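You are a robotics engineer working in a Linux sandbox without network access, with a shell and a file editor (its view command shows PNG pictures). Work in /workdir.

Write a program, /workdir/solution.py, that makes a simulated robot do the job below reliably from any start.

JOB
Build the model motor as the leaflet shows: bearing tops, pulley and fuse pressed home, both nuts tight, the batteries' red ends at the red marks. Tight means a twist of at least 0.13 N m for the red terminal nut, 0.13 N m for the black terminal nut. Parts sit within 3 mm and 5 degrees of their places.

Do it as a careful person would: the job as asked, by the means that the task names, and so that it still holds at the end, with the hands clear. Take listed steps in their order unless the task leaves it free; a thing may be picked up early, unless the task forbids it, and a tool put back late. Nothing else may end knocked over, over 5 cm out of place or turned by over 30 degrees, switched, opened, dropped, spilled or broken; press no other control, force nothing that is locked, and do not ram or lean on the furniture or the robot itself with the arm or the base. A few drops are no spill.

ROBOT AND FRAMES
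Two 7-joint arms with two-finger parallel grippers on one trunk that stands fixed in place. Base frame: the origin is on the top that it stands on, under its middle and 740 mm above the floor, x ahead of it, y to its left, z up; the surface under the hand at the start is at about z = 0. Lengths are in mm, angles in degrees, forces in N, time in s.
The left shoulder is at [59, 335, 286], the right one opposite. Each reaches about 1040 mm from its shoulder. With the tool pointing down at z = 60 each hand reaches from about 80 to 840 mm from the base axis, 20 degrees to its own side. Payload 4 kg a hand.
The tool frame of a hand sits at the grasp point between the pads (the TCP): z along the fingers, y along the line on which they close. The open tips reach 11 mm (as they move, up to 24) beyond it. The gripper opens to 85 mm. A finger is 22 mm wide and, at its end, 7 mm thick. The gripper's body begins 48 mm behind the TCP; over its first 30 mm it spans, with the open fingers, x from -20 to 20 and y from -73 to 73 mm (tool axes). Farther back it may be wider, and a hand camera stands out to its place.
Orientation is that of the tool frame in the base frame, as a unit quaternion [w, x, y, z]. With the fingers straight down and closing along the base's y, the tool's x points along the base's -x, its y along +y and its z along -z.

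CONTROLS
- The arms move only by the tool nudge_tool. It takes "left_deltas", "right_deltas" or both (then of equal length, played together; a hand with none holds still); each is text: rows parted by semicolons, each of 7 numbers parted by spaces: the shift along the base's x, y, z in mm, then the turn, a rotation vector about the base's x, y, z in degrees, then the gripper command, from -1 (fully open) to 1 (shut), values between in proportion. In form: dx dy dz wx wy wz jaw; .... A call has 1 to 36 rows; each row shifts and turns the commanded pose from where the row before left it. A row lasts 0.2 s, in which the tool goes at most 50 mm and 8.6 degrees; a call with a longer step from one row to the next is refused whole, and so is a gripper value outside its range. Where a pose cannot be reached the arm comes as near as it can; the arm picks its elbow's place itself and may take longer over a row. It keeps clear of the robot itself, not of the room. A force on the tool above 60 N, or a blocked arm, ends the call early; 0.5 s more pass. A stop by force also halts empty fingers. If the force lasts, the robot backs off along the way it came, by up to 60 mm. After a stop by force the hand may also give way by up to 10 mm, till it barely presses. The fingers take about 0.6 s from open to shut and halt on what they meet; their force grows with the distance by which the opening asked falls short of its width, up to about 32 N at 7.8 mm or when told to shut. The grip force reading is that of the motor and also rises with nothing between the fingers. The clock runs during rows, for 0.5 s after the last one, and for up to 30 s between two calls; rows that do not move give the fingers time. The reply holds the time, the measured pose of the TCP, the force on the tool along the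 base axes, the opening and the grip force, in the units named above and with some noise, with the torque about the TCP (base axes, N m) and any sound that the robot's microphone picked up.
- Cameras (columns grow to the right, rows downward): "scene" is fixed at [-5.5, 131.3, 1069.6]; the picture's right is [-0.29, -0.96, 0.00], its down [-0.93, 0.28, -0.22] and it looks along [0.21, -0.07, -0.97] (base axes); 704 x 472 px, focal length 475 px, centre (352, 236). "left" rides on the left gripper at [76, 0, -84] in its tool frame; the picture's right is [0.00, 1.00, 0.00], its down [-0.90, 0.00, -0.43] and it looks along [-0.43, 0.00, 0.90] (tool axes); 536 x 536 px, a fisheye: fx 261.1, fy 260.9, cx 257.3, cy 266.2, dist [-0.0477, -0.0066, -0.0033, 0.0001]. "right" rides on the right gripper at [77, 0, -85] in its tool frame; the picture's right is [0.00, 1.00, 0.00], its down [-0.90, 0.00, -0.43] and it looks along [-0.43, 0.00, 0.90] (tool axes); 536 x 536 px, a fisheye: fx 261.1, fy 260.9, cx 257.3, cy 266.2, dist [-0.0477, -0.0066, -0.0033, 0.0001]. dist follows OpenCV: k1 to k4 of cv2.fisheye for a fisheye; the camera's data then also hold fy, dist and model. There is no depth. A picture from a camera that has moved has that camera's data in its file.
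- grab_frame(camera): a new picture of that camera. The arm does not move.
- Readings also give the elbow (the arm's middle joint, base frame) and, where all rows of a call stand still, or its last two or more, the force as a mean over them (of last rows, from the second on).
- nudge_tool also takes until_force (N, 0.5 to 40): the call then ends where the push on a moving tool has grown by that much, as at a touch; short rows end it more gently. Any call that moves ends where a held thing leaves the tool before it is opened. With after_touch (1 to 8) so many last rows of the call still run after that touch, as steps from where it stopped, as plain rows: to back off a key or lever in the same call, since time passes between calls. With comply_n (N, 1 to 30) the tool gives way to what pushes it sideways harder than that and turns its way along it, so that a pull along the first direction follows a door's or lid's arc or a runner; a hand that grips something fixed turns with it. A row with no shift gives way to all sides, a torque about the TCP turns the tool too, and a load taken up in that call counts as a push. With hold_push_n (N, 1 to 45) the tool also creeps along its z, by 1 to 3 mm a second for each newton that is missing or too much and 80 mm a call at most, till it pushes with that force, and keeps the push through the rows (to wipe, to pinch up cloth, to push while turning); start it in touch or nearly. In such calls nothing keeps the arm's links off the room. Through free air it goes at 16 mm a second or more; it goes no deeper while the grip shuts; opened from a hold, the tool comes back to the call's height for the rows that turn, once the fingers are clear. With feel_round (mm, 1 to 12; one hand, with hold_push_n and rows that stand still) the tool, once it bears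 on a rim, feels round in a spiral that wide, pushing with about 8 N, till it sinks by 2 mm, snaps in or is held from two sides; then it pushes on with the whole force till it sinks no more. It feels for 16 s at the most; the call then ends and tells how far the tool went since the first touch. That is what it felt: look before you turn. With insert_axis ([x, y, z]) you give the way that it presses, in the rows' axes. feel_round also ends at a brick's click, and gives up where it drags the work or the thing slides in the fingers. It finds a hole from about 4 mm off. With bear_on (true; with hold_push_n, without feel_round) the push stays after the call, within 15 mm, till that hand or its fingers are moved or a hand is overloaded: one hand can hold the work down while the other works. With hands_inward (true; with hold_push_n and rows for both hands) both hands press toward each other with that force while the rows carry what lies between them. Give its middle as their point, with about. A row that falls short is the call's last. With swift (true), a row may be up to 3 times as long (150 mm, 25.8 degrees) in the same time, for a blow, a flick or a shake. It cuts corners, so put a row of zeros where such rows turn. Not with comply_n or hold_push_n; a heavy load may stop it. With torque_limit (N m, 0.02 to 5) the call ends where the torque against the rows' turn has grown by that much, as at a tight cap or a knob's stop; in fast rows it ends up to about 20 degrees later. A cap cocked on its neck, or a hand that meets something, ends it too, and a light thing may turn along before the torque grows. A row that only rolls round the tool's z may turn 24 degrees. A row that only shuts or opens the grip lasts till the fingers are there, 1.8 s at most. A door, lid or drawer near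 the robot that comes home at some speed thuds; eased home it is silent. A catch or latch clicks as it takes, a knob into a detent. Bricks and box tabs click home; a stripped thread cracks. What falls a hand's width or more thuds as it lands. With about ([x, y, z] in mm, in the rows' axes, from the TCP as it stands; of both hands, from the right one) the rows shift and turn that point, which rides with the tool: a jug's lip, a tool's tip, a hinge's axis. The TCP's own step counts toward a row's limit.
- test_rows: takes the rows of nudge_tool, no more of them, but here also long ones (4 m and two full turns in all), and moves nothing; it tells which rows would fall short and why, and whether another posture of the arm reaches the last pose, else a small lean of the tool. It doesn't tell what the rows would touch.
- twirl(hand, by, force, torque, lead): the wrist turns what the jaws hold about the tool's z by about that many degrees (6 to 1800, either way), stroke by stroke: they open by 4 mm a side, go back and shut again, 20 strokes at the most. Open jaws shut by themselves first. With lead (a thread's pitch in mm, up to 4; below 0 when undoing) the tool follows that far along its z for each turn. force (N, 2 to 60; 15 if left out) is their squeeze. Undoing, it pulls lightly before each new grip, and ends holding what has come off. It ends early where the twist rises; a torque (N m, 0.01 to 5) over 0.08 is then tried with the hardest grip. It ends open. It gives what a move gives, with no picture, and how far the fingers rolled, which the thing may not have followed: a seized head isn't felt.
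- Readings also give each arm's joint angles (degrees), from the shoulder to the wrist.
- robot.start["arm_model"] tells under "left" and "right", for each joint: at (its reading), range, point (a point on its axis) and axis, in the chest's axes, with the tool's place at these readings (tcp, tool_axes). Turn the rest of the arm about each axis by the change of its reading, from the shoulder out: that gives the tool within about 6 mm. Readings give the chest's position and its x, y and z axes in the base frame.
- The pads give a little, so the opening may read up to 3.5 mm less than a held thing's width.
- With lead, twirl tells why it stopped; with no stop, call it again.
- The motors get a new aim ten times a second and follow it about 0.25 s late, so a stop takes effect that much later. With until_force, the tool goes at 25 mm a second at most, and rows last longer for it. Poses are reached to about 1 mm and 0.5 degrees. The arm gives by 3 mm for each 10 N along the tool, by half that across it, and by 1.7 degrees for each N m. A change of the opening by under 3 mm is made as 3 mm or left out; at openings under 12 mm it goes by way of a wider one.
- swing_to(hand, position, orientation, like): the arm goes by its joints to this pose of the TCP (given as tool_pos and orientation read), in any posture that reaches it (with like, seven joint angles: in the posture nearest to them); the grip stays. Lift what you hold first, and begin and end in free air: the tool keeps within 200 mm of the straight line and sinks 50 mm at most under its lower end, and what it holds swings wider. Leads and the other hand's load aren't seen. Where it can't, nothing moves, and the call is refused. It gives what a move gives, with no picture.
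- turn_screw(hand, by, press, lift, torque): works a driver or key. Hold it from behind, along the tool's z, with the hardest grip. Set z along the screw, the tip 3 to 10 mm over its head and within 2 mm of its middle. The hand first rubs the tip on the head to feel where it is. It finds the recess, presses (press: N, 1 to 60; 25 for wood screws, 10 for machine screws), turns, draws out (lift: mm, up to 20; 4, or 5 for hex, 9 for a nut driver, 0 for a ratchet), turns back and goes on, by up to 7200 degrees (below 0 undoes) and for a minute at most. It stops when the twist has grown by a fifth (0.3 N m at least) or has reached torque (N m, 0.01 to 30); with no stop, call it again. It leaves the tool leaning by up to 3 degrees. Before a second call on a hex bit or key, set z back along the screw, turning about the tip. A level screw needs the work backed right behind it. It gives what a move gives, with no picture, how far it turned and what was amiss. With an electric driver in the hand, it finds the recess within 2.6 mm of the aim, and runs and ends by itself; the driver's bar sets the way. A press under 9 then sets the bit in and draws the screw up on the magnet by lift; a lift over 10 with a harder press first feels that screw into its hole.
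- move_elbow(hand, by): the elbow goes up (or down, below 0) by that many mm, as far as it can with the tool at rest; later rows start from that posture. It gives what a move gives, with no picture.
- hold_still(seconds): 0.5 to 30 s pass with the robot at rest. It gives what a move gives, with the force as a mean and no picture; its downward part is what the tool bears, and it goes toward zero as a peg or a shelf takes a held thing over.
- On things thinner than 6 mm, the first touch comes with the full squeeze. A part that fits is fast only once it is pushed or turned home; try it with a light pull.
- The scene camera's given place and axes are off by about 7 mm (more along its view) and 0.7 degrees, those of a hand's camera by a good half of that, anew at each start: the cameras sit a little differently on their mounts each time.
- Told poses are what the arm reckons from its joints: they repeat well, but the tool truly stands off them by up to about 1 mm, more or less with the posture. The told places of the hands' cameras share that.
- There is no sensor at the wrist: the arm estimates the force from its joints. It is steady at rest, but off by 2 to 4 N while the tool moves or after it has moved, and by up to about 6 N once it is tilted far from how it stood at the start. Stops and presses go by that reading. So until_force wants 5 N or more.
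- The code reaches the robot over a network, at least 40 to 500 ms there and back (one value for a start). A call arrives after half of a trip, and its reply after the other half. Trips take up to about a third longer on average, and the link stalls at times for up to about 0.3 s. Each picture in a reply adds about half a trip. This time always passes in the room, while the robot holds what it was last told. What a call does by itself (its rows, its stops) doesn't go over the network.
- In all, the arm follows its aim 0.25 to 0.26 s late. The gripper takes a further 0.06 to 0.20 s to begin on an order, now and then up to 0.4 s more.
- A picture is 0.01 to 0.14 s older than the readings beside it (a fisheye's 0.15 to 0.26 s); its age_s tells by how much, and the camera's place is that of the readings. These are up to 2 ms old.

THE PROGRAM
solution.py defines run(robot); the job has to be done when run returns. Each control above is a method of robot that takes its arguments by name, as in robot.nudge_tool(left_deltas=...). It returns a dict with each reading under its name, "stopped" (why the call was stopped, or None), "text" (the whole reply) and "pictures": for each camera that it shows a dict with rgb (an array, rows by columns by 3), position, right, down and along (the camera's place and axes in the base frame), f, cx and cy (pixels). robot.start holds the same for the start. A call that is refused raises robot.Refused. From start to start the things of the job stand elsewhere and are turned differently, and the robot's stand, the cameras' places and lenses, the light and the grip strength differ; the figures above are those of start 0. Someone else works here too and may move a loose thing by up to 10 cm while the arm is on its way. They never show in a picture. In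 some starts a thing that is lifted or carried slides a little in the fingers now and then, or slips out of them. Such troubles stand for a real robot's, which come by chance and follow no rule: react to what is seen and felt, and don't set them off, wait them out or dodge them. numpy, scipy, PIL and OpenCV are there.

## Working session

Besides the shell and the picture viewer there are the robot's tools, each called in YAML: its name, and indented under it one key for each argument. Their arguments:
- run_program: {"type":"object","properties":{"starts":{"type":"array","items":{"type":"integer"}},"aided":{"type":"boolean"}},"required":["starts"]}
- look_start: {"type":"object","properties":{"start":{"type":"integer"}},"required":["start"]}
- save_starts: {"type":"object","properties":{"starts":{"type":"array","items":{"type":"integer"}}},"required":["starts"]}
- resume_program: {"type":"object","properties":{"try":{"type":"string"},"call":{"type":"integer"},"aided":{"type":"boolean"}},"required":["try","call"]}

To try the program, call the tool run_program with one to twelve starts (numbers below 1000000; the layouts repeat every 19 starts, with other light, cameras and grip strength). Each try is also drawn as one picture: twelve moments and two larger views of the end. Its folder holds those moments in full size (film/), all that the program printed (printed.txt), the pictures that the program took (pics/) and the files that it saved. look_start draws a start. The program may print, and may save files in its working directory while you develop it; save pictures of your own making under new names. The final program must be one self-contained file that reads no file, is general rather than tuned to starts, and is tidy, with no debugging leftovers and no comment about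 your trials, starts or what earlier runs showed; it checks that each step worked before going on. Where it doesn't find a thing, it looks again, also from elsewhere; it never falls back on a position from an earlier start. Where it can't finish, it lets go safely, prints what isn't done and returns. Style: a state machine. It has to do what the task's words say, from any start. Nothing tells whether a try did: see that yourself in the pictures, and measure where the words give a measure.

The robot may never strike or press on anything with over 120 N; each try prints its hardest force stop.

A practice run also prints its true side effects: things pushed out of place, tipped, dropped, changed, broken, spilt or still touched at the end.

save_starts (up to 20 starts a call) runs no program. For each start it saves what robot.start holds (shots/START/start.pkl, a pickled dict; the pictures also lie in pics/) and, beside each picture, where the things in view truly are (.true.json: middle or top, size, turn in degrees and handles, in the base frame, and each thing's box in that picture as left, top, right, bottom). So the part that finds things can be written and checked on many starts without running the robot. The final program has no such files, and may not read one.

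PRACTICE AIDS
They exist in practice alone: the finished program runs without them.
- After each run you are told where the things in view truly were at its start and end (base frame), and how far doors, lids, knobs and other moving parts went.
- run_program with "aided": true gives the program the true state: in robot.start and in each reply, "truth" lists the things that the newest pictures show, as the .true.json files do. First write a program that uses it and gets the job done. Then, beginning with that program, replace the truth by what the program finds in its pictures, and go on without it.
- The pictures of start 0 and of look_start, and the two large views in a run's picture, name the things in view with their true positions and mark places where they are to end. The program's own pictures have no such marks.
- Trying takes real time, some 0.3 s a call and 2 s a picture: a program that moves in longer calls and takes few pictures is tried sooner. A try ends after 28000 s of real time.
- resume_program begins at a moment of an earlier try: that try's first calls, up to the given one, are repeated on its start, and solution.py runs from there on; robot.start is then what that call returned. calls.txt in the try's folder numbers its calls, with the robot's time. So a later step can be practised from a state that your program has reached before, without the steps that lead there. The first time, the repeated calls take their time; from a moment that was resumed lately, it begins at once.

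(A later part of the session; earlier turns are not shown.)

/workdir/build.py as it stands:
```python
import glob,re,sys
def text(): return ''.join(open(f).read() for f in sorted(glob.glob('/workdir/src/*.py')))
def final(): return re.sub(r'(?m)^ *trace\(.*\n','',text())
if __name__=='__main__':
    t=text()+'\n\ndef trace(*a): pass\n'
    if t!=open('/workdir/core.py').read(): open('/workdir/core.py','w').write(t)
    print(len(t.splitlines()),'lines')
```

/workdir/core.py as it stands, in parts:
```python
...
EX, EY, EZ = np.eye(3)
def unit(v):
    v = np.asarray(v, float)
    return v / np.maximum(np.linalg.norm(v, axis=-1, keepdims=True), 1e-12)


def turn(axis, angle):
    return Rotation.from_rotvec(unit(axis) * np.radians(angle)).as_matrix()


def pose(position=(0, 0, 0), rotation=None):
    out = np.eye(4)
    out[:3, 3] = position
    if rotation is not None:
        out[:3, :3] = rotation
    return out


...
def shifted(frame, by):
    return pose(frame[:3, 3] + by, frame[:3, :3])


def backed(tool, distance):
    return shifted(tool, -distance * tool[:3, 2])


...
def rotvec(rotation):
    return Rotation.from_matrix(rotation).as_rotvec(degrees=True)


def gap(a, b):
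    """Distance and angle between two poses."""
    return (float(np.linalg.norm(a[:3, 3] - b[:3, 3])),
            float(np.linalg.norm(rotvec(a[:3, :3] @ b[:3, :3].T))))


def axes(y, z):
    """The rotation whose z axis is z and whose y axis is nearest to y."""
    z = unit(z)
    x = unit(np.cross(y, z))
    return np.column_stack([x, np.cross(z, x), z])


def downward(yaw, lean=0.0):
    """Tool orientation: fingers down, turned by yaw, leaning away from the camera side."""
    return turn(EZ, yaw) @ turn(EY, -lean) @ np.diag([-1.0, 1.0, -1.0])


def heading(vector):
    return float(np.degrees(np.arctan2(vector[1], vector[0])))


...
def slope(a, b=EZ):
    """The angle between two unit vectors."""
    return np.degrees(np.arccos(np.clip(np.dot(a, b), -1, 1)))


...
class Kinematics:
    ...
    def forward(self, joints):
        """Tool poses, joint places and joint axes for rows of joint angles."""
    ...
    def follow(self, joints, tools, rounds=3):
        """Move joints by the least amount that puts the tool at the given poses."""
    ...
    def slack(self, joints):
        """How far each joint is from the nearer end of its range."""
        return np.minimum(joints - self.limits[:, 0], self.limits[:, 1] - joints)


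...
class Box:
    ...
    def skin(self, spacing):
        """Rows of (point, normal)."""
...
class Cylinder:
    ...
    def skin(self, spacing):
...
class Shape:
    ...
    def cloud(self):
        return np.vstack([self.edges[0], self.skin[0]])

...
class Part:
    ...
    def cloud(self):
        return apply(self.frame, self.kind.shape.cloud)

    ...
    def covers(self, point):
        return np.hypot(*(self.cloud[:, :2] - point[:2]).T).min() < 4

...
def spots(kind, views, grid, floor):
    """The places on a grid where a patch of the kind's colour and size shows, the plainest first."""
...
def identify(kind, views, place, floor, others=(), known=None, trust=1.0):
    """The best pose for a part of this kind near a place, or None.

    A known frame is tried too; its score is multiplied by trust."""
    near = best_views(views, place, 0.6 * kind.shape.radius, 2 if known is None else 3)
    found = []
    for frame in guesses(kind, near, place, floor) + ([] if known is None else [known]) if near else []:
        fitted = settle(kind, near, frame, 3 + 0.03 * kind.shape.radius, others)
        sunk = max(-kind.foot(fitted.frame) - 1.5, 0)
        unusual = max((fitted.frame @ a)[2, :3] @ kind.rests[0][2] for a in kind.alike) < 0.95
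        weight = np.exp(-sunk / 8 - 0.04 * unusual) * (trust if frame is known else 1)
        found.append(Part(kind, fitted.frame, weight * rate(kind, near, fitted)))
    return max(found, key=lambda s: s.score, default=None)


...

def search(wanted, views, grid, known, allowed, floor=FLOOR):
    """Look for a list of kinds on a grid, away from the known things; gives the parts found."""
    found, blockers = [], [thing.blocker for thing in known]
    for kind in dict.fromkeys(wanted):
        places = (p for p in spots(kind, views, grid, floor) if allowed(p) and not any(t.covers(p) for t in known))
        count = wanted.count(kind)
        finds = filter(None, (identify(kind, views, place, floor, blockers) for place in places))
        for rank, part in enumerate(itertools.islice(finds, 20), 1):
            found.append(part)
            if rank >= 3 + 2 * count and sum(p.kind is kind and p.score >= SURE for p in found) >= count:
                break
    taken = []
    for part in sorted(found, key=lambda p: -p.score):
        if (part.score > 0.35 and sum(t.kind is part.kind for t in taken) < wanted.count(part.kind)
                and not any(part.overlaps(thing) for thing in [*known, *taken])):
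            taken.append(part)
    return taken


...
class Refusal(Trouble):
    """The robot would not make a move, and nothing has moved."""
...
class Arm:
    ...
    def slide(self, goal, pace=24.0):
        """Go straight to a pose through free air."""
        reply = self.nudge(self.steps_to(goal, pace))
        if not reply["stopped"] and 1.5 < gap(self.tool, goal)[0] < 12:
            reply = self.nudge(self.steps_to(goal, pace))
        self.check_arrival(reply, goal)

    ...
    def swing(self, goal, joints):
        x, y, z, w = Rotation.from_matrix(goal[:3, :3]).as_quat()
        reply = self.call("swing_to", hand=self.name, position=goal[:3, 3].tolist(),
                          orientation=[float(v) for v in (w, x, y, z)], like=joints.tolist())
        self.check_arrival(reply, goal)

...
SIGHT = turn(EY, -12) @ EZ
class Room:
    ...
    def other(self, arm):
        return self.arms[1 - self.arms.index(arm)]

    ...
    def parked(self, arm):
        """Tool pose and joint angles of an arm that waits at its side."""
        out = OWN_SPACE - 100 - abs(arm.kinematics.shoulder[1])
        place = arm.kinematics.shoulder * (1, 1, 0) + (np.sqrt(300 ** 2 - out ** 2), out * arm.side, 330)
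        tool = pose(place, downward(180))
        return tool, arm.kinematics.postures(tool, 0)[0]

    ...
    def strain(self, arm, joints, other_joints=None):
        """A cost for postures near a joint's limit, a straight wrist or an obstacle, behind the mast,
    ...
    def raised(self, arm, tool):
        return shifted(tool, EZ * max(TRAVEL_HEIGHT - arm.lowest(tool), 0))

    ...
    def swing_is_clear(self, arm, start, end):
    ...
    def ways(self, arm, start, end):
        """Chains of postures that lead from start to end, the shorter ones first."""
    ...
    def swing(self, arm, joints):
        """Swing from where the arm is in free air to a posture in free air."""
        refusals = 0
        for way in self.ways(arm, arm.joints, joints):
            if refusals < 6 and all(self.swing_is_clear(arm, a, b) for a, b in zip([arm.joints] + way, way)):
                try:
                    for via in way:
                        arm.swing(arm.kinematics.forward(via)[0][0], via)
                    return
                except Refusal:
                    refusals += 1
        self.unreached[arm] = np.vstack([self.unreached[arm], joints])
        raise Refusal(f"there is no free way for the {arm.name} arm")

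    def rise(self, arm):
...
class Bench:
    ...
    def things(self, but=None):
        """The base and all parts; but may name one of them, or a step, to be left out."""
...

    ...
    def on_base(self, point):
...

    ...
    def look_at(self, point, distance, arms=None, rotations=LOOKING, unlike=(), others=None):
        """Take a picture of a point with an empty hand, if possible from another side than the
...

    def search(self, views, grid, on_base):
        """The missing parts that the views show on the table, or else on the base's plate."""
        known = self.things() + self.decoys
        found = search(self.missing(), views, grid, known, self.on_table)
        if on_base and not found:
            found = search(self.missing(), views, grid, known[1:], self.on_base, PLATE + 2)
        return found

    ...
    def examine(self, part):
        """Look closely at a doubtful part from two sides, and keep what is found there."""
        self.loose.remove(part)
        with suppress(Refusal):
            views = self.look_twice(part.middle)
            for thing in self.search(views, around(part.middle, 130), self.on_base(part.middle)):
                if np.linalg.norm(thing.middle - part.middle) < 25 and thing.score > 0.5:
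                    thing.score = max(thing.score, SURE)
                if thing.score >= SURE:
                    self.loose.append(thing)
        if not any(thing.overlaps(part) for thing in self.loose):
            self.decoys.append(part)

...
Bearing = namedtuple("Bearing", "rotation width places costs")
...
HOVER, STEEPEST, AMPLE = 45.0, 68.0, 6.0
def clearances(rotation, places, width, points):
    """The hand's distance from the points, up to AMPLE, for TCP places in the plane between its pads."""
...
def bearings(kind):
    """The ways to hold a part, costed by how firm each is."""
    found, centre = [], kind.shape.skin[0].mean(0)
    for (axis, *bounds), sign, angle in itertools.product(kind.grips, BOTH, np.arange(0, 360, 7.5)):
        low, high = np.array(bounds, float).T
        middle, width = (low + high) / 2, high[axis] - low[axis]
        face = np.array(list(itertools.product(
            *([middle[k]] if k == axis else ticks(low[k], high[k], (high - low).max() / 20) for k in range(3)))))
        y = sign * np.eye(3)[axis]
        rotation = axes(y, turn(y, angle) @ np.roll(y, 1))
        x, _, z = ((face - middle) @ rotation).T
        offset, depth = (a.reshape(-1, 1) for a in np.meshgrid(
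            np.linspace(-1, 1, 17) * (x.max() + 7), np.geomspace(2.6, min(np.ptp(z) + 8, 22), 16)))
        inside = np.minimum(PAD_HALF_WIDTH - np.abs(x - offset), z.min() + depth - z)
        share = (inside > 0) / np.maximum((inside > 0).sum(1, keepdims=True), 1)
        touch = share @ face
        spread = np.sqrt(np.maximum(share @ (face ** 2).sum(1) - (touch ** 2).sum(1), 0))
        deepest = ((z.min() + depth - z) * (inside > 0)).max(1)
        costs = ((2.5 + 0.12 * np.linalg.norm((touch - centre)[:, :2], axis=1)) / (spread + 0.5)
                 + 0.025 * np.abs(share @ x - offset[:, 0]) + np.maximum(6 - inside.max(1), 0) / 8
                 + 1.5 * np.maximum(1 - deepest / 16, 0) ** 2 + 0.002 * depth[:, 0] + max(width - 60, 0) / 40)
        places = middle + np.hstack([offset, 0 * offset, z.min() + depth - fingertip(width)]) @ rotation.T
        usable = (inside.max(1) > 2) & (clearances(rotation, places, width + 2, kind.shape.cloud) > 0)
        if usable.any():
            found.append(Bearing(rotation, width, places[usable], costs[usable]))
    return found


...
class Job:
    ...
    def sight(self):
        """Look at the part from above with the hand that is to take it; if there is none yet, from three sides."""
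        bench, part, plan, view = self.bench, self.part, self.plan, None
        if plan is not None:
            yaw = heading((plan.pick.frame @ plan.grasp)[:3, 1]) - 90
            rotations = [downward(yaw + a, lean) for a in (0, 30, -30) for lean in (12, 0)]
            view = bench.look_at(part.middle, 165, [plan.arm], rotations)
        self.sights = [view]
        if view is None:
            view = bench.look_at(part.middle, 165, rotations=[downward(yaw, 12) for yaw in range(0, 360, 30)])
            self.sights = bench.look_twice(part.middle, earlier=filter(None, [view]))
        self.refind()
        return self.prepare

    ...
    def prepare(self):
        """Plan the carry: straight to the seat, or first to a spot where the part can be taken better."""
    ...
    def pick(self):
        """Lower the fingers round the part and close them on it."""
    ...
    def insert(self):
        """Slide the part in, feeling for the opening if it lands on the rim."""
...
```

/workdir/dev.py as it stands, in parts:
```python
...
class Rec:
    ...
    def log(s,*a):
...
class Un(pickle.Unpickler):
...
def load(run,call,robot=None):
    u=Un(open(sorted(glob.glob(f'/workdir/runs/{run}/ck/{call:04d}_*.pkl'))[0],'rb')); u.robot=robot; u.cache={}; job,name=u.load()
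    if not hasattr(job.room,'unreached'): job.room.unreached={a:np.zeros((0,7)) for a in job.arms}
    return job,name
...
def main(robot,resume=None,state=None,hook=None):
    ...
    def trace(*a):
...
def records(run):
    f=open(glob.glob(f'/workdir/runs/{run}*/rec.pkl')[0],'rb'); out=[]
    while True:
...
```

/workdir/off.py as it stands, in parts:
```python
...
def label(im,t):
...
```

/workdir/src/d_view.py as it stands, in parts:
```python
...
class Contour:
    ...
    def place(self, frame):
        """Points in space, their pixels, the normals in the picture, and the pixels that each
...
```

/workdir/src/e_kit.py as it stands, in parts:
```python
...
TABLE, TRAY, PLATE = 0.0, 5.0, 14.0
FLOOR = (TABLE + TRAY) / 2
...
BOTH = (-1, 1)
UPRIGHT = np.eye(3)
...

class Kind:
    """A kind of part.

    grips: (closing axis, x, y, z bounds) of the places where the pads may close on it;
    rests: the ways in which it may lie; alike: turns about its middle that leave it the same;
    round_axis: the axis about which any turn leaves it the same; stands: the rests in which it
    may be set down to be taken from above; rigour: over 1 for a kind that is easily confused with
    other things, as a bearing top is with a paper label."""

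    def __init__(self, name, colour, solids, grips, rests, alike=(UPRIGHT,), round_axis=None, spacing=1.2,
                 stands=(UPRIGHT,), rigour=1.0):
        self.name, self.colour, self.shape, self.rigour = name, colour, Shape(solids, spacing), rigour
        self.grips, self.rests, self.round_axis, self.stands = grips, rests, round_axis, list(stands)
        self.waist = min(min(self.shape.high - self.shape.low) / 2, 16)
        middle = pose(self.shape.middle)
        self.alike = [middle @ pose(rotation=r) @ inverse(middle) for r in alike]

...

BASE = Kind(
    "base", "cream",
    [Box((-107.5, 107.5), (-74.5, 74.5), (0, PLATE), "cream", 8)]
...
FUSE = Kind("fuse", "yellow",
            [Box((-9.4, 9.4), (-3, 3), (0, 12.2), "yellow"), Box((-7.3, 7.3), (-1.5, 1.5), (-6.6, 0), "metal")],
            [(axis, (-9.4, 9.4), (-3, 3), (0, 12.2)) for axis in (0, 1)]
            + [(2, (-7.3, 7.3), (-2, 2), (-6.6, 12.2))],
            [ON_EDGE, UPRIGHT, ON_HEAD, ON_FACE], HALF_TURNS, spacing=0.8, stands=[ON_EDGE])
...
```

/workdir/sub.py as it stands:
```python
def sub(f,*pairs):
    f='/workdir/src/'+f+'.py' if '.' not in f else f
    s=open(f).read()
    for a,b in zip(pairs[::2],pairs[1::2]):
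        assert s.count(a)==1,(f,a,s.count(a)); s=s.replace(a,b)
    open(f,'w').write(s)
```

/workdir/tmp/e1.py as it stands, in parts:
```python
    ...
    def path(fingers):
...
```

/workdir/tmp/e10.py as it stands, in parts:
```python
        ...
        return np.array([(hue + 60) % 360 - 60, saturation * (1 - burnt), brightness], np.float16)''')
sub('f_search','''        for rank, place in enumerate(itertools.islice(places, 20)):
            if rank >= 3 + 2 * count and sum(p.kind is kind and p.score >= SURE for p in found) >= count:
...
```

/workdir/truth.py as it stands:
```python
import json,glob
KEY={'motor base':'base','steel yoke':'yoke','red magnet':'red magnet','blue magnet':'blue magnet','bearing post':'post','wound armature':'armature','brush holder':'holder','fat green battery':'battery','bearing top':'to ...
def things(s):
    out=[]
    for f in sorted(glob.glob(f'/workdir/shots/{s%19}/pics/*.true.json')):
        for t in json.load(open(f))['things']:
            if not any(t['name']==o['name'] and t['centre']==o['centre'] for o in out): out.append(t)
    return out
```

```bash
cd /workdir && cat > tmp/e14.py <<'EOF'
import sys; sys.path.insert(0,'/workdir')
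from sub import sub
sub('e_kit',
'''    grips: (closing axis, x, y, z bounds) of the places where the pads may close on it;
    rests:''','''    grips: the places where the pads may close on it; rests:''',
'''class Kind:
    """A kind of part.
''','''# The pads close along one axis on the box between the x, y and z bounds, all taken in the axes of basis.
Grip = namedtuple("Grip", "axis x y z basis", defaults=(UPRIGHT,))


class Kind:
    """A kind of part.
''',
'''        self.grips, self.rests, self.round_axis, self.stands = grips, rests, round_axis, list(stands)
''','''        self.grips = [Grip(*grip) for grip in grips]
        self.rests, self.round_axis, self.stands = rests, round_axis, list(stands)
''',
'''BASE = Kind(
''','''def corner_grip(angle):
    """A grip across a diagonal of the fuse, to get it out of a narrow place."""
    basis = turn(EY, -angle)
    x, _, z = (np.array([(9.4 * np.sign(angle), 0, 12.2), (-7.3 * np.sign(angle), 0, -6.6)]) @ basis).T
    return 0, sorted(x), (-1.5, 1.5), (z.mean() - 0.5, z.mean() + 0.5), basis


BASE = Kind(
''',
'''            + [(2, (-7.3, 7.3), (-2, 2), (-6.6, 12.2))],''',
'''            + [(2, (-7.3, 7.3), (-2, 2), (-6.6, 12.2))] + [corner_grip(s * a) for a in (30, 48, 66) for s in BOTH],''')
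sub('j_grasp',
'''    found, centre = [], kind.shape.skin[0].mean(0)
    for (axis, *bounds), sign, angle in itertools.product(kind.grips, BOTH, np.arange(0, 360, 7.5)):
        low, high = np.array(bounds, float).T
''','''    found = []
    for (axis, *bounds, basis), sign, angle in itertools.product(kind.grips, BOTH, np.arange(0, 360, 7.5)):
        (low, high), centre = np.array(bounds, float).T, kind.shape.skin[0].mean(0) @ basis
''',
'''        usable = (inside.max(1) > 2) & (clearances(rotation, places, width + 2, kind.shape.cloud) > 0)
        if usable.any():
            found.append(Bearing(rotation, width, places[usable], costs[usable]))
''','''        rotation, places = basis @ rotation, places @ basis.T
        usable = (inside.max(1) > 2) & (clearances(rotation, places, width + 2, kind.shape.cloud) > 0)
        if usable.any():
            found.append(Bearing(rotation, width, places[usable], costs[usable]))
''')
sub('h_room',
'''        """Swing from where the arm is in free air to a posture in free air."""
        refusals = 0
        for way in self.ways(arm, arm.joints, joints):
            if refusals < 6 and all(self.swing_is_clear(arm, a, b) for a, b in zip([arm.joints] + way, way)):
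                try:
                    for via in way:
                        arm.swing(arm.kinematics.forward(via)[0][0], via)
                    return
                except Refusal:
                    refusals += 1
        self.unreached[arm] = np.vstack([self.unreached[arm], joints])
        raise Refusal(f"there is no free way for the {arm.name} arm")
''','''        """Swing from where the arm is in free air to a posture in free air; failing that, from nearer home."""
        for attempt in range(3):
            if attempt and not self.draw_back(arm):
                break
            clear = (way for way in self.ways(arm, arm.joints, joints)
                     if all(self.swing_is_clear(arm, a, b) for a, b in zip([arm.joints] + way, way)))
            for way in itertools.islice(clear, 5):
                with suppress(Refusal):
                    for via in way:
                        arm.swing(arm.kinematics.forward(via)[0][0], via)
                    return
        self.unreached[arm] = np.vstack([self.unreached[arm], joints])
        raise Refusal(f"there is no free way for the {arm.name} arm")

    def draw_back(self, arm):
        """Slide a raised hand a little way toward its parking place; tells whether there was room to."""
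        way = self.parked(arm)[0][:3, 3] - arm.tool[:3, 3]
        tool = self.raised(arm, shifted(arm.tool, 60 * unit(way) + 20 * EZ))
        joints, error = arm.kinematics.follow(arm.joints, tool, 5)
        free = error[0] < 1 and np.isfinite(self.strain(arm, joints, self.other(arm).joints)[0])
        trace('draw back', free)
        if free:
            arm.slide(tool)
        return free
''')
sub('f_search',
'''def search(wanted, views, grid, known, allowed, floor=FLOOR):
    """Look for a list of kinds on a grid, away from the known things; gives the parts found."""
    found, blockers = [], [thing.blocker for thing in known]
    for kind in dict.fromkeys(wanted):
        places = (p for p in spots(kind, views, grid, floor) if allowed(p) and not any(t.covers(p) for t in known))
''','''def search(wanted, views, grid, known, allowed, leads, floor=FLOOR):
    """Look for a list of kinds where some leads lie and on a grid, away from the known things."""
    found, blockers = [], [thing.blocker for thing in known]
    for kind in dict.fromkeys(wanted):
        places = [lead.middle for lead in leads if lead.kind is kind] + list(spots(kind, views, grid, floor))
        places = (p for p in places if allowed(p) and not any(thing.covers(p) for thing in known))
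''')
sub('i_bench',
'''    def search(self, views, grid, on_base):''','''    def search(self, views, grid, on_base, leads=()):''',
'''known, self.on_table)''','''known, self.on_table, leads)''',
'''self.on_base, PLATE + 2)''','''self.on_base, leads, PLATE + 2)''',
'''self.on_base(part.middle)):''','''self.on_base(part.middle), [part]):''')
sub('k_job',
'''        """Look at the part from above with the hand that is to take it; if there is none yet, from three sides."""''',
'''        """Look at the part with the hand that is to take it, from another side than that hand will hover on.

        If no hand is chosen yet, look from three sides."""''',
'''            yaw = heading((plan.pick.frame @ plan.grasp)[:3, 1]) - 90
            rotations = [downward(yaw + a, lean) for a in (0, 30, -30) for lean in (12, 0)]
            view = bench.look_at(part.middle, 165, [plan.arm], rotations)
''','''            tool = backed(plan.pick.frame @ plan.grasp, HOVER)
            ray, yaw = unit(part.middle - (tool @ plan.arm.mount)[:3, 3]), heading(tool[:3, 1]) - 90
            rotations = [downward(yaw + a, lean) for a in (0, 30, -30) for lean in (12, 0, 20, 30, -10)]
            view = bench.look_at(part.middle, 165, [plan.arm], [r for r in rotations if slope(r @ SIGHT, ray) > 15])
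''')
EOF
python tmp/e14.py && sed -n 22,42p src/e_kit.py && cat > tmp/t85.py <<'EOF'
from off import *
import dev,time
for g in FUSE.grips: print(g.axis,np.round(g.x,1),np.round(g.z,1),np.round(g.basis[:,0],2), np.round(np.ptp(FUSE.shape.cloud@g.basis[:,g.axis]),1))
t=time.time(); B=bearings(FUSE); print(len(B),time.time()-t)
for w in sorted({round(b.width,1) for b in B}): print(w,min(b.costs.min() for b in B if round(b.width,1)==w))
core.trace=lambda *a: print(*a) if a[0] in('plan','first','stop') else None
job,name=dev.load('030_start85',843); print(name); t=time.time(); job.prepare(); print(time.time()-t)
p=job.plan; print(np.round(p.pick.frame@p.grasp,2))
EOF
./py tmp/t85.py
```

```text
class Kind:
    """A kind of part.

    grips: the places where the pads may close on it; rests: the ways in which it may lie; alike: turns about its middle that leave it the same;
    round_axis: the axis about which any turn leaves it the same; stands: the rests in which it
    may be set down to be taken from above; rigour: over 1 for a kind that is easily confused with
    other things, as a bearing top is with a paper label."""

    def __init__(self, name, colour, solids, grips, rests, alike=(UPRIGHT,), round_axis=None, spacing=1.2,
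                 stands=(UPRIGHT,), rigour=1.0):
        self.name, self.colour, self.shape, self.rigour = name, colour, Shape(solids, spacing), rigour
        self.grips = [Grip(*grip) for grip in grips]
        self.rests, self.round_axis, self.stands = rests, round_axis, list(stands)
        self.waist = min(min(self.shape.high - self.shape.low) / 2, 16)
        middle = pose(self.shape.middle)
        self.alike = [middle @ pose(rotation=r) @ inverse(middle) for r in alike]

    @cached_property
    def lies(self):
        """For each rest, frames turned all ways about the vertical, the coloured faces over the origin."""
        step = min(np.degrees(3 * self.shape.spacing / self.shape.radius), 10)
0 [-9.4  9.4] [ 0.  12.2] [1. 0. 0.] 18.8
1 [-9.4  9.4] [ 0.  12.2] [1. 0. 0.] 6.0
2 [-7.3  7.3] [-6.6 12.2] [1. 0. 0.] 18.8
0 [-14.2   9.6] [1.4 2.4] [ 0.87  0.   -0.5 ] 23.9
0 [-9.6 14.2] [1.4 2.4] [0.87 0.   0.5 ] 23.9
0 [-15.4   9.8] [0.6 1.6] [ 0.67  0.   -0.74] 25.1
0 [-9.8 15.4] [0.6 1.6] [0.67 0.   0.74] 25.1
0 [-15.   9.] [-0.3  0.7] [ 0.41  0.   -0.91] 24.0
0 [-9. 15.] [-0.3  0.7] [0.41 0.   0.91] 24.0
864 1.2227914333343506
6.0 0.391722834080641
18.8 0.5471483636325127
23.9 2.1526021668432107
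24.0 2.2009812642548208
25.1 2.2933460307695634
prepare
first 0.0 9.13
stop [0. 1. 0.] [198.  95.] 5.2
stop [0. 1. 0.] [197.  95.] 5.23
stop [0. 1. 0.] [177. -34.] 5.2
stop [0. 1. 0.] [177. -34.] 5.29
stop [0. 1. 0.] [153. 218.] 5.09
stop [0. 1. 0.] [151. 217.] 5.09
first 5.89 7.38
first 5.89 7.44
first 6.0 5.16
first 6.0 4.55
first 6.03 None
first 6.09 None
plan left 4.55 25.1 39 [0, 0] [  1.6 -21.9   5.1] STAGE
37.17638945579529
[[-1.0000e+00 -7.0000e-02  0.0000e+00  4.7826e+02]
 [-7.0000e-02  1.0000e+00 -0.0000e+00  3.2450e+02]
 [ 0.0000e+00 -0.0000e+00 -1.0000e+00  2.9940e+01]
 [ 0.0000e+00  0.0000e+00  0.0000e+00  1.0000e+00]]
```

```bash
cd /workdir && python - <<'EOF'
from sub import sub
sub('e_kit','''    grips: the places where the pads may close on it; rests: the ways in which it may lie; alike: turns about its middle that leave it the same;
    round_axis: the axis about which any turn leaves it the same; stands: the rests in which it
    may be set down to be taken from above; rigour: over 1 for a kind that is easily confused with
    other things, as a bearing top is with a paper label."""''','''    grips: the places where the pads may close on it; rests: the ways in which it may lie;
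    alike: turns about its middle that leave it the same; round_axis: the axis about which any turn
    leaves it the same; stands: the rests in which it may be set down to be taken from above;
    rigour: over 1 for a kind that is easily confused with other things, as a bearing top is with a label."""''')
EOF
python build.py; cat > solution.py <<'EOF'
import sys; sys.path[:0]=['/workdir','/workdir/tmp']; import dev
def hook(job,st,r):
    if st.__name__=='sight' and job.step.name=='rear battery': raise StopIteration
def run(robot): dev.main(robot, resume=('030_start85',843), hook=hook)
EOF
```

```text
2574 lines
```

resume_program:
  try: "030_start85"
  call: 843
  aided: true

```text
start 85: the program ran to its end; ended at 2091 s after 77 calls; force stops 0; side effects: none; picture: runs/031_start85/film.png
truly, at the start (base frame, mm): motor base middle [327.0, 15.0, 34.0], turned -99.0 degrees; steel yoke middle [433.0, 228.0, 28.0], turned -90.0 degrees; red magnet middle [288.0, 384.0, 20.0], turned 155.0 degrees; blue magnet middle [505.0, 317.0, 15.0], turned 81.0 degrees; bearing post middle [305.0, 269.0, 31.0], turned -21.0 degrees; bearing post middle [347.0, -160.0, 32.0], turned -90.0 degrees; wound armature middle [443.0, -232.0, 29.0], turned -98.0 degrees; brush holder middle [303.0, -281.0, 29.0], turned 129.0 degrees; brush holder middle [283.0, -215.0, 29.0], turned -90.0 degrees; fat green battery middle [275.0, 325.0, 18.0], turned -90.0 degrees; fat green battery middle [250.0, 286.0, 18.0], turned -179.0 degrees; bearing top middle [382.0, 282.0, 11.0], turned 129.0 degrees; bearing top middle [349.0, -229.0, 11.0], turned 71.0 degrees; orange pulley middle [375.0, -285.0, 12.0], turned -90.0 degrees; red terminal nut middle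 [296.0, -352.0, 9.0], turned -149.0 degrees; black terminal nut middle [242.0, -315.0, 12.0], turned 43.0 degrees
truly, at the end (base frame, mm): motor base middle [326.0, 14.0, 34.0], turned -100.0 degrees; steel yoke middle [355.0, 33.0, 37.0], turned 80.0 degrees; red magnet middle [383.0, 29.0, 58.0], turned 80.0 degrees; blue magnet middle [327.0, 38.0, 58.0], turned 81.0 degrees; bearing post middle [341.0, -52.0, 41.0], turned -100.0 degrees; bearing post middle [362.0, 70.0, 41.0], turned 80.0 degrees; wound armature middle [350.0, 3.0, 58.0], turned -99.0 degrees; brush holder middle [372.0, -27.0, 38.0], turned -100.0 degrees; brush holder middle [320.0, -18.0, 38.0], turned 78.0 degrees; fat green battery middle [275.0, 325.0, 18.0], turned -90.0 degrees; fat green battery middle [250.0, 286.0, 18.0], turned -179.0 degrees; bearing top middle [362.0, 70.0, 67.0], turned 80.0 degrees; bearing top middle [341.0, -52.0, 68.0], turned 80.0 degrees; orange pulley middle [337.0, -69.0, 58.0], turned 170.0 degrees; red terminal nut middle [381.0, -28.0, 69.0], turned -121.0 degrees; black terminal nut middle [310.0, -16.0, 69.0], turned -151.0 degrees
```

```bash
cd /workdir && ./lg 031_start85 843 999 'first|stop |steady|base ' | cut -c1-160; cat > solution.py <<'EOF'
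import sys; sys.path[:0]=['/workdir','/workdir/tmp']; import dev
def hook(job,st,r):
    if st.__name__=='sight' and 'holder' in job.step.name: raise StopIteration
def run(robot): dev.main(robot, resume=('030_start86',409), hook=hook)
EOF
```

```text
843 == prepare fuse
843 plan left 4.55 25.1 39 [0, 0] [ 1.6 -21.9 5.1] STAGE
843 == approach fuse
849 refind (0.81, ([481. , 325.6, 8.3]), ([0.5, 3.3]), 4.7)
849 == pick fuse
853 touched [ 0.7 -0.4 2.4] 7.20 4.02
855 closed 25.2 25.14 [ 1. -0.5 1. ]
857 grasp 0.82 [-0.1 0.4 0. ]
858 == set_down fuse
862 hold 0.72 0.72 0.06 0.03 0.12 0.12 0.10 0.0
864 set 0.02
866 == choose fuse
866 == sight fuse
872 refind (1.02, ([176.5, -37.4, 6.7]), ([3.9, 0.2]), 3.7)
872 == prepare fuse
872 plan right 5.07 18.8 33 [52, 38] [ 0. -21.3 21.1] 
872 == approach fuse
879 refind (1.02, ([176.5, -37.3, 3.6]), ([4.4, 0.6]), 0.6)
879 == prepare fuse
879 plan right 5.07 18.8 33 [52, 38] [ 0. -21.3 21.1] 
879 == approach fuse
884 refind (1.01, ([176.5, -37.4, 3.5]), ([0.5, 0.8]), 0.4)
884 == pick fuse
888 touched [-1.2 -0.2 0.7] 6.57 -0.03
890 closed 18.8 18.8 [-0.5 -0.1 0.3]
892 grasp 0.84 [ 0.19 -0.14 -0. ]
893 == carry fuse
894 REFUSED swing_to it found no way there; nothing moved
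898 hold 0.59 0.43 0.11 0.29 0.29 0.17 0.30 0.0
899 == insert fuse
901 hold 0.80 0.41 0.36 0.25 0.06 0.34 0.36 0.0
902 lined [ 0.2 0.46 -0.67]
904 short 4.7 of 6.6 [-0.1 -0.04]
904 plug (0, 0) [ 0.05 -0.1 4.73]
905 HEARD snap
907 == verify fuse
919 check fuse [(0.58, 1.0), (0.6, 1.1), (0.64, 1.1)] [-0.6 -0.7 0. ]
919 colour 160 0.88 0.58
919 == choose fuse
919 == sight rear battery
919 stopped by hook
```

resume_program:
  try: "030_start86"
  call: 409
  aided: true

```text
start 86: the program ran to its end; ended at 896 s after 90 calls; force stops 0; side effects: none; picture: runs/032_start86/film.png
truly, at the start (base frame, mm): motor base middle [333.0, 44.0, 34.0], turned -99.0 degrees; steel yoke middle [435.0, 218.0, 28.0], turned 96.0 degrees; red magnet middle [338.0, 250.0, 20.0], turned 71.0 degrees; blue magnet middle [314.0, 293.0, 20.0], turned 153.0 degrees; bearing post middle [486.0, 342.0, 31.0], turned -3.0 degrees; bearing post middle [315.0, -105.0, 26.0], turned -103.0 degrees; wound armature middle [443.0, -232.0, 29.0], turned -96.0 degrees; brush holder middle [283.0, -160.0, 29.0], turned -90.0 degrees; brush holder middle [283.0, -215.0, 29.0], turned -90.0 degrees; fat green battery middle [157.0, 209.0, 13.0], turned 38.0 degrees; fat green battery middle [275.0, 238.0, 18.0], turned -90.0 degrees; bearing top middle [361.0, 305.0, 11.0], turned -96.0 degrees; bearing top middle [347.0, -212.0, 11.0], turned -90.0 degrees; orange pulley middle [383.0, -317.0, 12.0], turned -68.0 degrees; red terminal nut middle [328.0, -265.0, 12.0], turned -170.0 degrees; black terminal nut middle [230.0, -304.0, 12.0], turned -134.0 degrees
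truly, at the end (base frame, mm): motor base middle [333.0, 44.0, 34.0], turned -99.0 degrees; steel yoke middle [363.0, 64.0, 37.0], turned -99.0 degrees; red magnet middle [391.0, 60.0, 58.0], turned -99.0 degrees; blue magnet middle [335.0, 68.0, 58.0], turned 81.0 degrees; bearing post middle [349.0, -21.0, 41.0], turned -99.0 degrees; bearing post middle [368.0, 101.0, 41.0], turned -99.0 degrees; wound armature middle [357.0, 32.0, 58.0], turned 171.0 degrees; brush holder middle [284.0, -160.0, 29.0], turned -90.0 degrees; brush holder middle [284.0, -215.0, 29.0], turned -90.0 degrees; fat green battery middle [157.0, 209.0, 13.0], turned 38.0 degrees; fat green battery middle [275.0, 238.0, 18.0], turned -90.0 degrees; bearing top middle [368.0, 101.0, 68.0], turned -98.0 degrees; bearing top middle [349.0, -21.0, 68.0], turned -99.0 degrees; orange pulley middle [345.0, -39.0, 58.0], turned -9.0 degrees; red terminal nut middle [328.0, -265.0, 12.0], turned -170.0 degrees; black terminal nut middle [230.0, -304.0, 12.0], turned -134.0 degrees
pulley: there is no free way for the left arm
```

```bash
cd /workdir && ./lg 032_start86 400 999 'first|stop |steady|base ' | cut -c1-160 | uniq -c; cat > tmp/r86.py <<'EOF'
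from off import *
import dev
R=dev.records('032_start86'); np.set_printoptions(precision=0,suppress=True,linewidth=200)
n=0;k=0
for r in R:
    if len(r)==4: 
        n=r[3]
        if n<422 and 'left_joint angles' in r[2]: print(n,r[0],np.array(r[2]['left_joint angles']),np.array(r[2]['left_tool_pos']),r[1].get('like') and np.array(r[1]['like']))
    elif r[0]!='start':
        print('  R',n,np.array(r[1]['position']),np.array(r[1]['like']))
EOF
./py tmp/r86.py | head -60
```

```text
      1 409 == carry pulley
      5 410 REFUSED swing_to it found no way there; nothing moved
      1 410 draw back True
      5 411 REFUSED swing_to it found no way there; nothing moved
      1 411 draw back True
      5 412 REFUSED swing_to it found no way there; nothing moved
      1 412 TROUBLE there is no free way for the left arm
      1 412 == recover pulley
      1 412 == set_down pulley
      5 412 REFUSED swing_to it found no way there; nothing moved
      1 412 draw back True
      1 413 REFUSED swing_to it found no way there; nothing moved
      1 417 hold 0.48 0.19 0.18 0.15 0.11 0.14 0.10 0.1
      1 417 T inhand [ 0.2 -0.3 -0.7] tilt 0 0
      1 419 set 0.01
      1 421 == choose pulley
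      1 421 == sight pulley
      1 427 refind (1.04, ([190.3, 88.2, 7.4]), ([1.3, 1.1]), 0.5)
      1 427 T part err [ 0.3 -0.8 -0.4] tilt 0 0
      1 427 == prepare pulley
      1 427 plan left 3.62 32.0 46 [52, 37] [-9.3 0. 24.7] 
      1 427 == approach pulley
      1 433 refind (0.92, ([190.3, 88.4, 8.3]), ([1.7, 0.8]), 1.5)
      1 433 T part err [ 0.2 -0.3 -0.2] tilt 0 0
      1 433 == pick pulley
      1 437 closed 32.3 32.0 [ 0.2 -0.1 -0.1]
      1 439 grasp 0.68 [-0.47 -0.23 -0.01]
      1 439 T inhand [ 0.2 -0.4 -0.1] tilt 0 0
      1 440 == carry pulley
      1 445 hold 0.45 0.30 0.07 0.06 0.08 0.04 0.11 0.0
      1 445 T inhand [ 0. -0.8 -0.2] tilt 90 90
      1 446 == insert pulley
      1 448 hold 0.47 0.37 0.06 0.04 0.04 0.06 0.08 0.2
      1 448 T inhand [-0.1 -0.6 0.3] tilt 90 90
      1 449 lined [ 0.63 0.2 -0.07]
      1 451 short 0.9 of 13.0 (0, 0) [-0.72 0.08]
      1 453 == verify pulley
      1 461 check pulley [(0.62, 1.3), (0.62, 1.6), (0.61, 1.5)] [ 2.1 -0.7 -0.1]
      1 461 colour 227 0.97 0.62
      1 461 == choose pulley
      1 461 == pinch pulley
      1 467 pinch 0 -0.10 0.09
      1 468 HEARD snap
      1 468 span 63.6
      1 470 == verify pulley
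      1 478 check pulley [(0.53, 1.4), (0.52, 1.7), (0.66, 1.6)] [ 0.9 -0.7 -0. ]
      1 478 colour 234 0.99 0.66
      1 478 == choose pulley
      1 478 == sight red side brush holder
      1 478 stopped by hook
410 nudge_tool [ 34.  52. -43.  93. -79. -16. -71.] [ 381. -309.  140.] None
  R 410 [340. 270. 246.] [-10.  25.   0. 101. -21.  89. -50.]
  R 410 [340. 270. 246.] [-35.   8.   0. 131. -47.  67. -42.]
  R 410 [341. -80. 259.] [ 33.  32.   0.  85. -40.  77. -86.]
  R 410 [340. 270. 326.] [-10.  19.   0.  93. -21. 102. -55.]
  R 410 [340. 270. 326.] [-35.  -0.   0. 122. -43.  80. -55.]
411 nudge_tool [ 26.  45. -46. 103. -78. -14. -73.] [ 377. -251.  175.] None
  R 411 [340. 270. 246.] [-10.  25.   0. 101. -20.  89. -53.]
  R 411 [340. 270. 246.] [-35.   8.   0. 131. -47.  67. -41.]
  R 411 [ 359. -165.  278.] [  39.   40.   -0.   67.  -40.   82. -100.]
  R 411 [ 377. -251.  296.] [  44.   51.   -0.   42.  -40.   90. -113.]
  R 411 [341. -80. 259.] [ 33.  33.   0.  84. -39.  78. -89.]
412 nudge_tool [ 20.  36. -46. 110. -84.  -8. -69.] [ 372. -192.  208.] None
  R 412 [340. 270. 246.] [-10.  26.   0. 100. -20.  91. -54.]
  R 412 [340. 270. 246.] [-35.   8.   0. 131. -47.  67. -42.]
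  R 412 [ 357. -136.  294.] [ 36.  38.   0.  70. -41.  85. -98.]
  R 412 [ 372. -192.  328.] [  40.   44.   -0.   52.  -41.   91. -109.]
  R 412 [ 372. -192.  328.] [  51.   17.   -0.  101.  -40.   25. -126.]
  R 412 [281. -56. 215.] [ 37.  30.   0.  97. -37.  70. -12.]
  R 412 [ 372. -192.  248.] [ 42.  48.  -0.  55. -36.  87. -30.]
  R 412 [189.  81. 181.] [ 27.  18.   0. 127. -38.  60.   6.]
  R 412 [340. 270. 246.] [ -7.  24.   0. 100. -17.  89.  18.]
  R 412 [340. 270. 246.] [-35.   8.   0. 131. -47.  67. -42.]
413 nudge_tool [   3.   32.  -61.  116. -103.  -10.  -46.] [ 369. -134.  239.] None
  R 413 [279. -26. 230.] [ 28.  29.   0. 103. -45.  73.   1.]
414 swing_to [  41.    5.   -1.  141. -106.   22.  -50.] [279. -27. 230.] [  43.    5.    0.  140. -105.   22.  -51.]
415 swing_to [72. 42. -3. 97. 12. 85.  9.] [189.  80. 141.] [74. 42. -0. 97. 11. 85. 10.]
416 hold_still [72. 42. -3. 97. 12. 85.  9.] [189.  80. 141.] None
418 nudge_tool [73. 53. -2. 98. 12. 74.  7.] [190.  81.  47.] None
419 nudge_tool [73. 56. -2. 98. 13. 71.  6.] [190.  81.  26.] None
420 nudge_tool [73. 56. -2. 98. 13. 71.  6.] [190.  81.  26.] None
421 nudge_tool [74. 54. -2. 94. 12. 76.  7.] [190.  63.  43.] None
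```

```bash
cd /workdir && cat > tmp/ref2.py <<'EOF'
from off import *
import dev,pickle
np.set_printoptions(precision=0,suppress=True,linewidth=220)
rows=[]
for f in sorted(glob.glob('runs/02[356]*/log.txt')+glob.glob('runs/03[0-2]*/log.txt')):
    run=f.split('/')[1]; R=dev.records(run); last=R[0][2]
    job,_=dev.load(run,int(sorted(os.listdir(f'runs/{run}/ck'))[0][:4])); A={a.name:a for a in job.arms}
    for r in R[1:]:
        if r[0]=='swing_to':
            h=r[1]['hand']; q0=np.array(last[h+'_joint angles']); q1=np.array(r[1]['like']); o='left' if h=='right' else 'right'
            rows.append((run,h,len(r)==3,q0,q1,np.array(r[2][h+'_joint angles']) if len(r)==4 else None,np.array(last[o+'_joint angles']),last[h+'_gripper_width']))
        if len(r)==4 and 'left_joint angles' in r[2]: last=r[2]
pickle.dump((rows,{k:a.kinematics for k,a in A.items()}),open('tmp/sw.pkl','wb')); print(len(rows),sum(r[2] for r in rows))
EOF
./py tmp/ref2.py; cat > tmp/ref3.py <<'EOF'
from off import *
import pickle
np.set_printoptions(precision=0,suppress=True,linewidth=220)
rows,K=pickle.load(open('tmp/sw.pkl','rb')); F=[]
for run,h,ref,q0,q1,qe,qo,w in rows:
    path=np.linspace(q0,q1,25); T,P,_=K[h].forward(path); p=T[:,:3,3]
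    d=p[-1]-p[0]; t=np.clip((p-p[0])@d/max(d@d,1e-6),0,1); seg=np.linalg.norm(p-p[0]-t[:,None]*d,axis=1).max()
    tilt=slope(-T[:,:3,2]); ang=gap(T[0],T[-1])[1]
    tot=sum(gap(a,b)[1] for a,b in zip(T[::4],T[4::4]))
    F.append((ref,seg,p[[0,-1],2].min()-p[:,2].min(),np.abs(q1-q0).max(),q0[5]*q1[5]<0,tilt.max(),tilt.max()-tilt[[0,-1]].max(),ang,tot,K[h].slack(q1).min(),np.linalg.norm(d),np.abs(qe-q1).max() if qe is not None else 0))
F=np.array(F,float); names='ref seg sink dq flip tilt tiltover ang tot slack dist landed'.split()
for i,n in enumerate(names): print(f'{n:9s} ok',np.percentile(F[F[:,0]==0,i],[0,50,90,99,100]),' refused',np.percentile(F[F[:,0]==1,i],[0,10,50,90,100]))
print('flip ok',((F[:,0]==0)&(F[:,4]==1)).sum(),'flip refused',((F[:,0]==1)&(F[:,4]==1)).sum(),'noflip refused',((F[:,0]==1)&(F[:,4]==0)).sum())
seen=set()
for r,f in zip(rows,F):
    k=(r[0],tuple(np.round(r[3]/5)),tuple(np.round(r[4]/20)))
    if r[2] and k not in seen and len([s for s in seen if s[0]==r[0]])<5: seen.add(k); print(r[0][2:],r[1][0],r[3],r[4],f[1:-1])
EOF
./py tmp/ref3.py
```

```text
4851 124
ref       ok [0. 0. 0. 0. 0.]  refused [1. 1. 1. 1. 1.]
seg       ok [  0.  10.  76. 151. 175.]  refused [  1.   4.  77. 159. 169.]
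sink      ok [ 0.  0.  4. 12. 33.]  refused [ 0.  0.  0.  0. 12.]
dq        ok [  0.  66. 154. 255. 319.]  refused [  7.  24.  91. 118. 297.]
flip      ok [0. 0. 0. 0. 1.]  refused [0. 0. 1. 1. 1.]
tilt      ok [ 0. 12. 30. 60. 61.]  refused [ 0. 12. 50. 57. 63.]
tiltover  ok [ 0.  0.  0.  4. 16.]  refused [ 0.  0.  2.  8. 17.]
ang       ok [  0.  71. 150. 180. 180.]  refused [  0.   0.  99. 116. 169.]
tot       ok [  0.  74. 156. 270. 477.]  refused [  0.  12. 106. 125. 327.]
slack     ok [ 2. 37. 52. 59. 71.]  refused [ 5. 14. 26. 48. 59.]
dist      ok [  0.  83. 466. 620. 780.]  refused [ 40.  47. 407. 610. 610.]
landed    ok [  0.   1.   5.  16. 133.]  refused [0. 0. 0. 0. 0.]
flip ok 38 flip refused 90 noflip refused 34
3_start39 r [ 68.  29.  -5. 103.  16.  40. 126.] [ 78.  50.   0.  60.  -0.  70. 132.] [ 16.   0.  42.   0.  12.   0.  12.  13.  43. 168.]
3_start39 r [ 74.  37.  -1.  78.   7.  61. 130.] [ 78.  50.   0.  60.  -0.  70. 132.] [ 3.  0. 18.  0.  7.  0.  7.  7. 43. 95.]
3_start39 r [ 76.  34.  -2.  84.  12.  54. 126.] [ 78.  50.   0.  60.  -0.  70. 132.] [ 4.  0. 24.  0. 12.  0. 12. 12. 43. 96.]
3_start39 r [ 72.  40.   0.  72.  -0.  68. 138.] [ 78.  50.   0.  60.  -0.  70. 132.] [ 3.  0. 12.  0.  0.  0.  0.  0. 43. 95.]
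3_start39 r [ 79.  31.   5. 108. -54.  29. -90.] [ 91.  38.  -0.  84.   0.  58. -61.] [21.  6. 54.  0. 30.  0. 94. 94. 59. 42.]
3_start40 l [  10.   15.    3.  128.   12.   49. -147.] [ 57.  16.   2. 126. -14.  50. 150.] [ 37.   3. 297.   0.  15.   0.  34. 327.  19. 291.]
3_start42 r [-21. -12. -55. 131.  -6.  56. 128.] [  2.  37. -87. 127.  51.  45. 157.] [ 35.   4.  56.   0.  15.   0. 117. 120.  18. 205.]
3_start48 r [  91.   56.   26.   77.   -2.  100. -155.] [ 85.  28.  -6. 121.  53.  53.  39.] [ 42.   0. 195.   0.  52.   0. 125. 244.  24.  68.]
5_start61 r [-23. -12. -57. 131.  -6.  56. 128.] [  2.  37. -87. 127.  51.  45. 156.] [ 34.   3.  57.   0.  15.   0. 117. 120.  18. 204.]
5_start61 l [  75.   52.    2.   86.   48.   84. -144.] [56. 40. -2. 88. 24. 74. 36.] [  6.   2. 180.   0.  60.   0. 160. 163.  43.  48.]
6_start60 r [ 18.  43.  -7. 131.  72. -55.  -6.] [ 22. -12.   0. 133.  14.  41. -40.] [141.   4.  96.   1.  61.   0. 106. 114.  12. 355.]
6_start62 r [ 20.  42.  -5. 126.  57. -50. -10.] [  6. -13.   0. 135.  -9.  38.  80.] [154.   0.  90.   1.  60.   0.  51.  75.  10. 372.]
6_start65 r [ 48.  51.  -4.  85. -44.  77. 138.] [-13.  21.   1. 137. -61.  45. -31.] [ 76.   0. 170.   0.  52.   0. 124. 246.   8. 399.]
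6_start70 l [  8.  34.  -8. 133.  70. -43. -13.] [ 62.  10.   0. 110.  11.  37.  63.] [ 75.   3.  80.   1.  53.   0.  69.  78.  35. 179.]
6_start73 r [ -5.  14.  17. 130. -26.  45. 129.] [  59.   16.   -3.  126.   17.   49. -141.] [  8.   7. 270.   0.  15.   0. 155. 164.  19. 233.]
0_start77 r [ 69.  29.  -4. 103.  16.  40. 126.] [ 78.  50.   0.  60.  -0.  70. 132.] [ 16.   0.  43.   0.  12.   0.  12.  13.  43. 170.]
0_start77 r [ 75.  37.  -1.  78.   7.  61. 130.] [ 78.  50.   0.  60.  -0.  70. 132.] [ 3.  0. 18.  0.  7.  0.  7.  7. 43. 95.]
0_start77 r [ 76.  34.  -2.  84.  12.  54. 126.] [ 78.  50.   0.  60.  -0.  70. 132.] [ 5.  0. 24.  0. 12.  0. 12. 12. 43. 96.]
0_start77 r [ 72.  40.   0.  72.   0.  68. 138.] [ 78.  50.   0.  60.  -0.  70. 132.] [ 3.  0. 12.  0.  0.  0.  0.  0. 43. 96.]
0_start77 r [ 78.  33.  -1.  86.  12.  53. 125.] [ 78.  50.   0.  60.  -0.  70. 132.] [ 4.  0. 26.  0. 12.  0. 12. 12. 43. 94.]
0_start83 r [  48.   31.   25.  128.   38.   50. -144.] [ 87.  32.  -3. 122.  68.  52.  34.] [ 68.   1. 178.   0.  45.   0. 120. 251.  23. 416.]
0_start86 l [ 34.  52. -43.  93. -79. -16. -71.] [-10.  25.   0. 101. -21.  89. -50.] [114.   0. 105.   1.  50.   5.  47.  65.  28. 590.]
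0_start86 l [ 34.  52. -43.  93. -79. -16. -71.] [-35.   8.   0. 131. -47.  67. -42.] [159.   0.  83.   1.  46.   1.   0.  28.  14. 590.]
0_start86 l [ 34.  52. -43.  93. -79. -16. -71.] [ 33.  32.   0.  85. -40.  77. -86.] [ 55.   0.  93.   1.  53.   8.  47.  57.  40. 261.]
0_start86 l [ 34.  52. -43.  93. -79. -16. -71.] [-10.  19.   0.  93. -21. 102. -55.] [120.   0. 118.   1.  53.   8.  47.  69.  15. 610.]
0_start86 l [ 34.  52. -43.  93. -79. -16. -71.] [-35.  -0.   0. 122. -43.  80. -55.] [169.   0.  96.   1.  50.   5.   0.  28.  23. 610.]
0_start94 l [  76.   60.    1.   70.   47.   91. -138.] [92. 37. -3. 95. 28. 69. 40.] [ 16.   2. 178.   0.  60.   0. 169. 194.  48. 240.]
1_start85 r [  91.   55.   25.   80.   -2.   99. -156.] [ 85.  26.  -6. 126.  54.  52.  36.] [ 33.   0. 192.   0.  53.   0. 126. 244.  19.  68.]
2_start86 l [ 34.  52. -43.  93. -79. -16. -71.] [-10.  25.   0. 101. -21.  89. -50.] [114.   0. 105.   1.  50.   5.  47.  65.  28. 590.]
2_start86 l [ 34.  52. -43.  93. -79. -16. -71.] [-35.   8.   0. 131. -47.  67. -42.] [159.   0.  83.   1.  46.   1.   0.  28.  14. 590.]
2_start86 l [ 34.  52. -43.  93. -79. -16. -71.] [ 33.  32.   0.  85. -40.  77. -86.] [ 56.   0.  93.   1.  53.   8.  47.  57.  40. 261.]
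2_start86 l [ 34.  52. -43.  93. -79. -16. -71.] [-10.  19.   0.  93. -21. 102. -55.] [120.   0. 118.   1.  53.   8.  47.  69.  15. 610.]
2_start86 l [ 34.  52. -43.  93. -79. -16. -71.] [-35.  -0.   0. 122. -43.  80. -55.] [169.   0.  96.   1.  50.   5.   0.  28.  23. 610.]
```

```bash
cd /workdir && cat > tmp/e15.py <<'EOF'
import sys; sys.path.insert(0,'/workdir')
from sub import sub
sub('h_room',
'''        for attempt in range(3):
            if attempt and not self.draw_back(arm):
                break
            clear = (way for way in self.ways(arm, arm.joints, joints)
''','''        for _ in range(3):
            start = arm.joints
            clear = (way for way in self.ways(arm, start, joints)
''',
'''                    return
        self.unreached''','''                    return
            if np.abs(arm.joints - start).max() > 5 or not self.draw_back(arm):
                break
        self.unreached''',
'''        """Slide a raised hand a little way toward its parking place; tells whether there was room to."""
        way = self.parked(arm)[0][:3, 3] - arm.tool[:3, 3]
        tool = self.raised(arm, shifted(arm.tool, 60 * unit(way) + 20 * EZ))
        joints, error = arm.kinematics.follow(arm.joints, tool, 5)
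        free = error[0] < 1 and np.isfinite(self.strain(arm, joints, self.other(arm).joints)[0])
        trace('draw back', free)
        if free:
            arm.slide(tool)
        return free
''','''        """Slide a raised hand a little toward its parking place, turning it upright if there is room to."""
        way = 60 * unit(self.parked(arm)[0][:3, 3] - arm.tool[:3, 3]) + 20 * EZ
        for share in (0.8, 0.4, 0):
            tool = self.raised(arm, shifted(uprighted(arm.tool, share), way))
            joints, error = arm.kinematics.follow(arm.joints, tool, 8)
            if error[0] < 1 and np.isfinite(self.strain(arm, joints, self.other(arm).joints)[0]):
                trace('draw back', share)
                arm.slide(tool)
                return True
        return False
''',
'''                    upright = pose(arm.tool[:3, 3], axes(arm.tool[:3, 1], -EZ))
                    arm.slide(self.raised(arm, between(arm.tool, upright, share)))
''','''                    arm.slide(self.raised(arm, uprighted(arm.tool, share)))
''')
sub('a_geom',
'''def between(a, b, share):
    """The pose part of the way along the straight move from a to b."""
    rotation = Rotation.from_rotvec(share * rotvec(b[:3, :3] @ a[:3, :3].T), degrees=True)
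    return pose(a[:3, 3] + share * (b[:3, 3] - a[:3, 3]), rotation.as_matrix() @ a[:3, :3])
''','''def uprighted(tool, share):
    """A tool pose turned part of the way toward pointing straight down."""
    whole = rotvec(axes(tool[:3, 1], -EZ) @ tool[:3, :3].T)
    return pose(tool[:3, 3], Rotation.from_rotvec(share * whole, degrees=True).as_matrix() @ tool[:3, :3])
''')
EOF
python tmp/e15.py; grep -n 'between(\|wrap(' src/*.py; python build.py
```

```text
src/a_geom.py:84:def wrap(angle):
2575 lines
```

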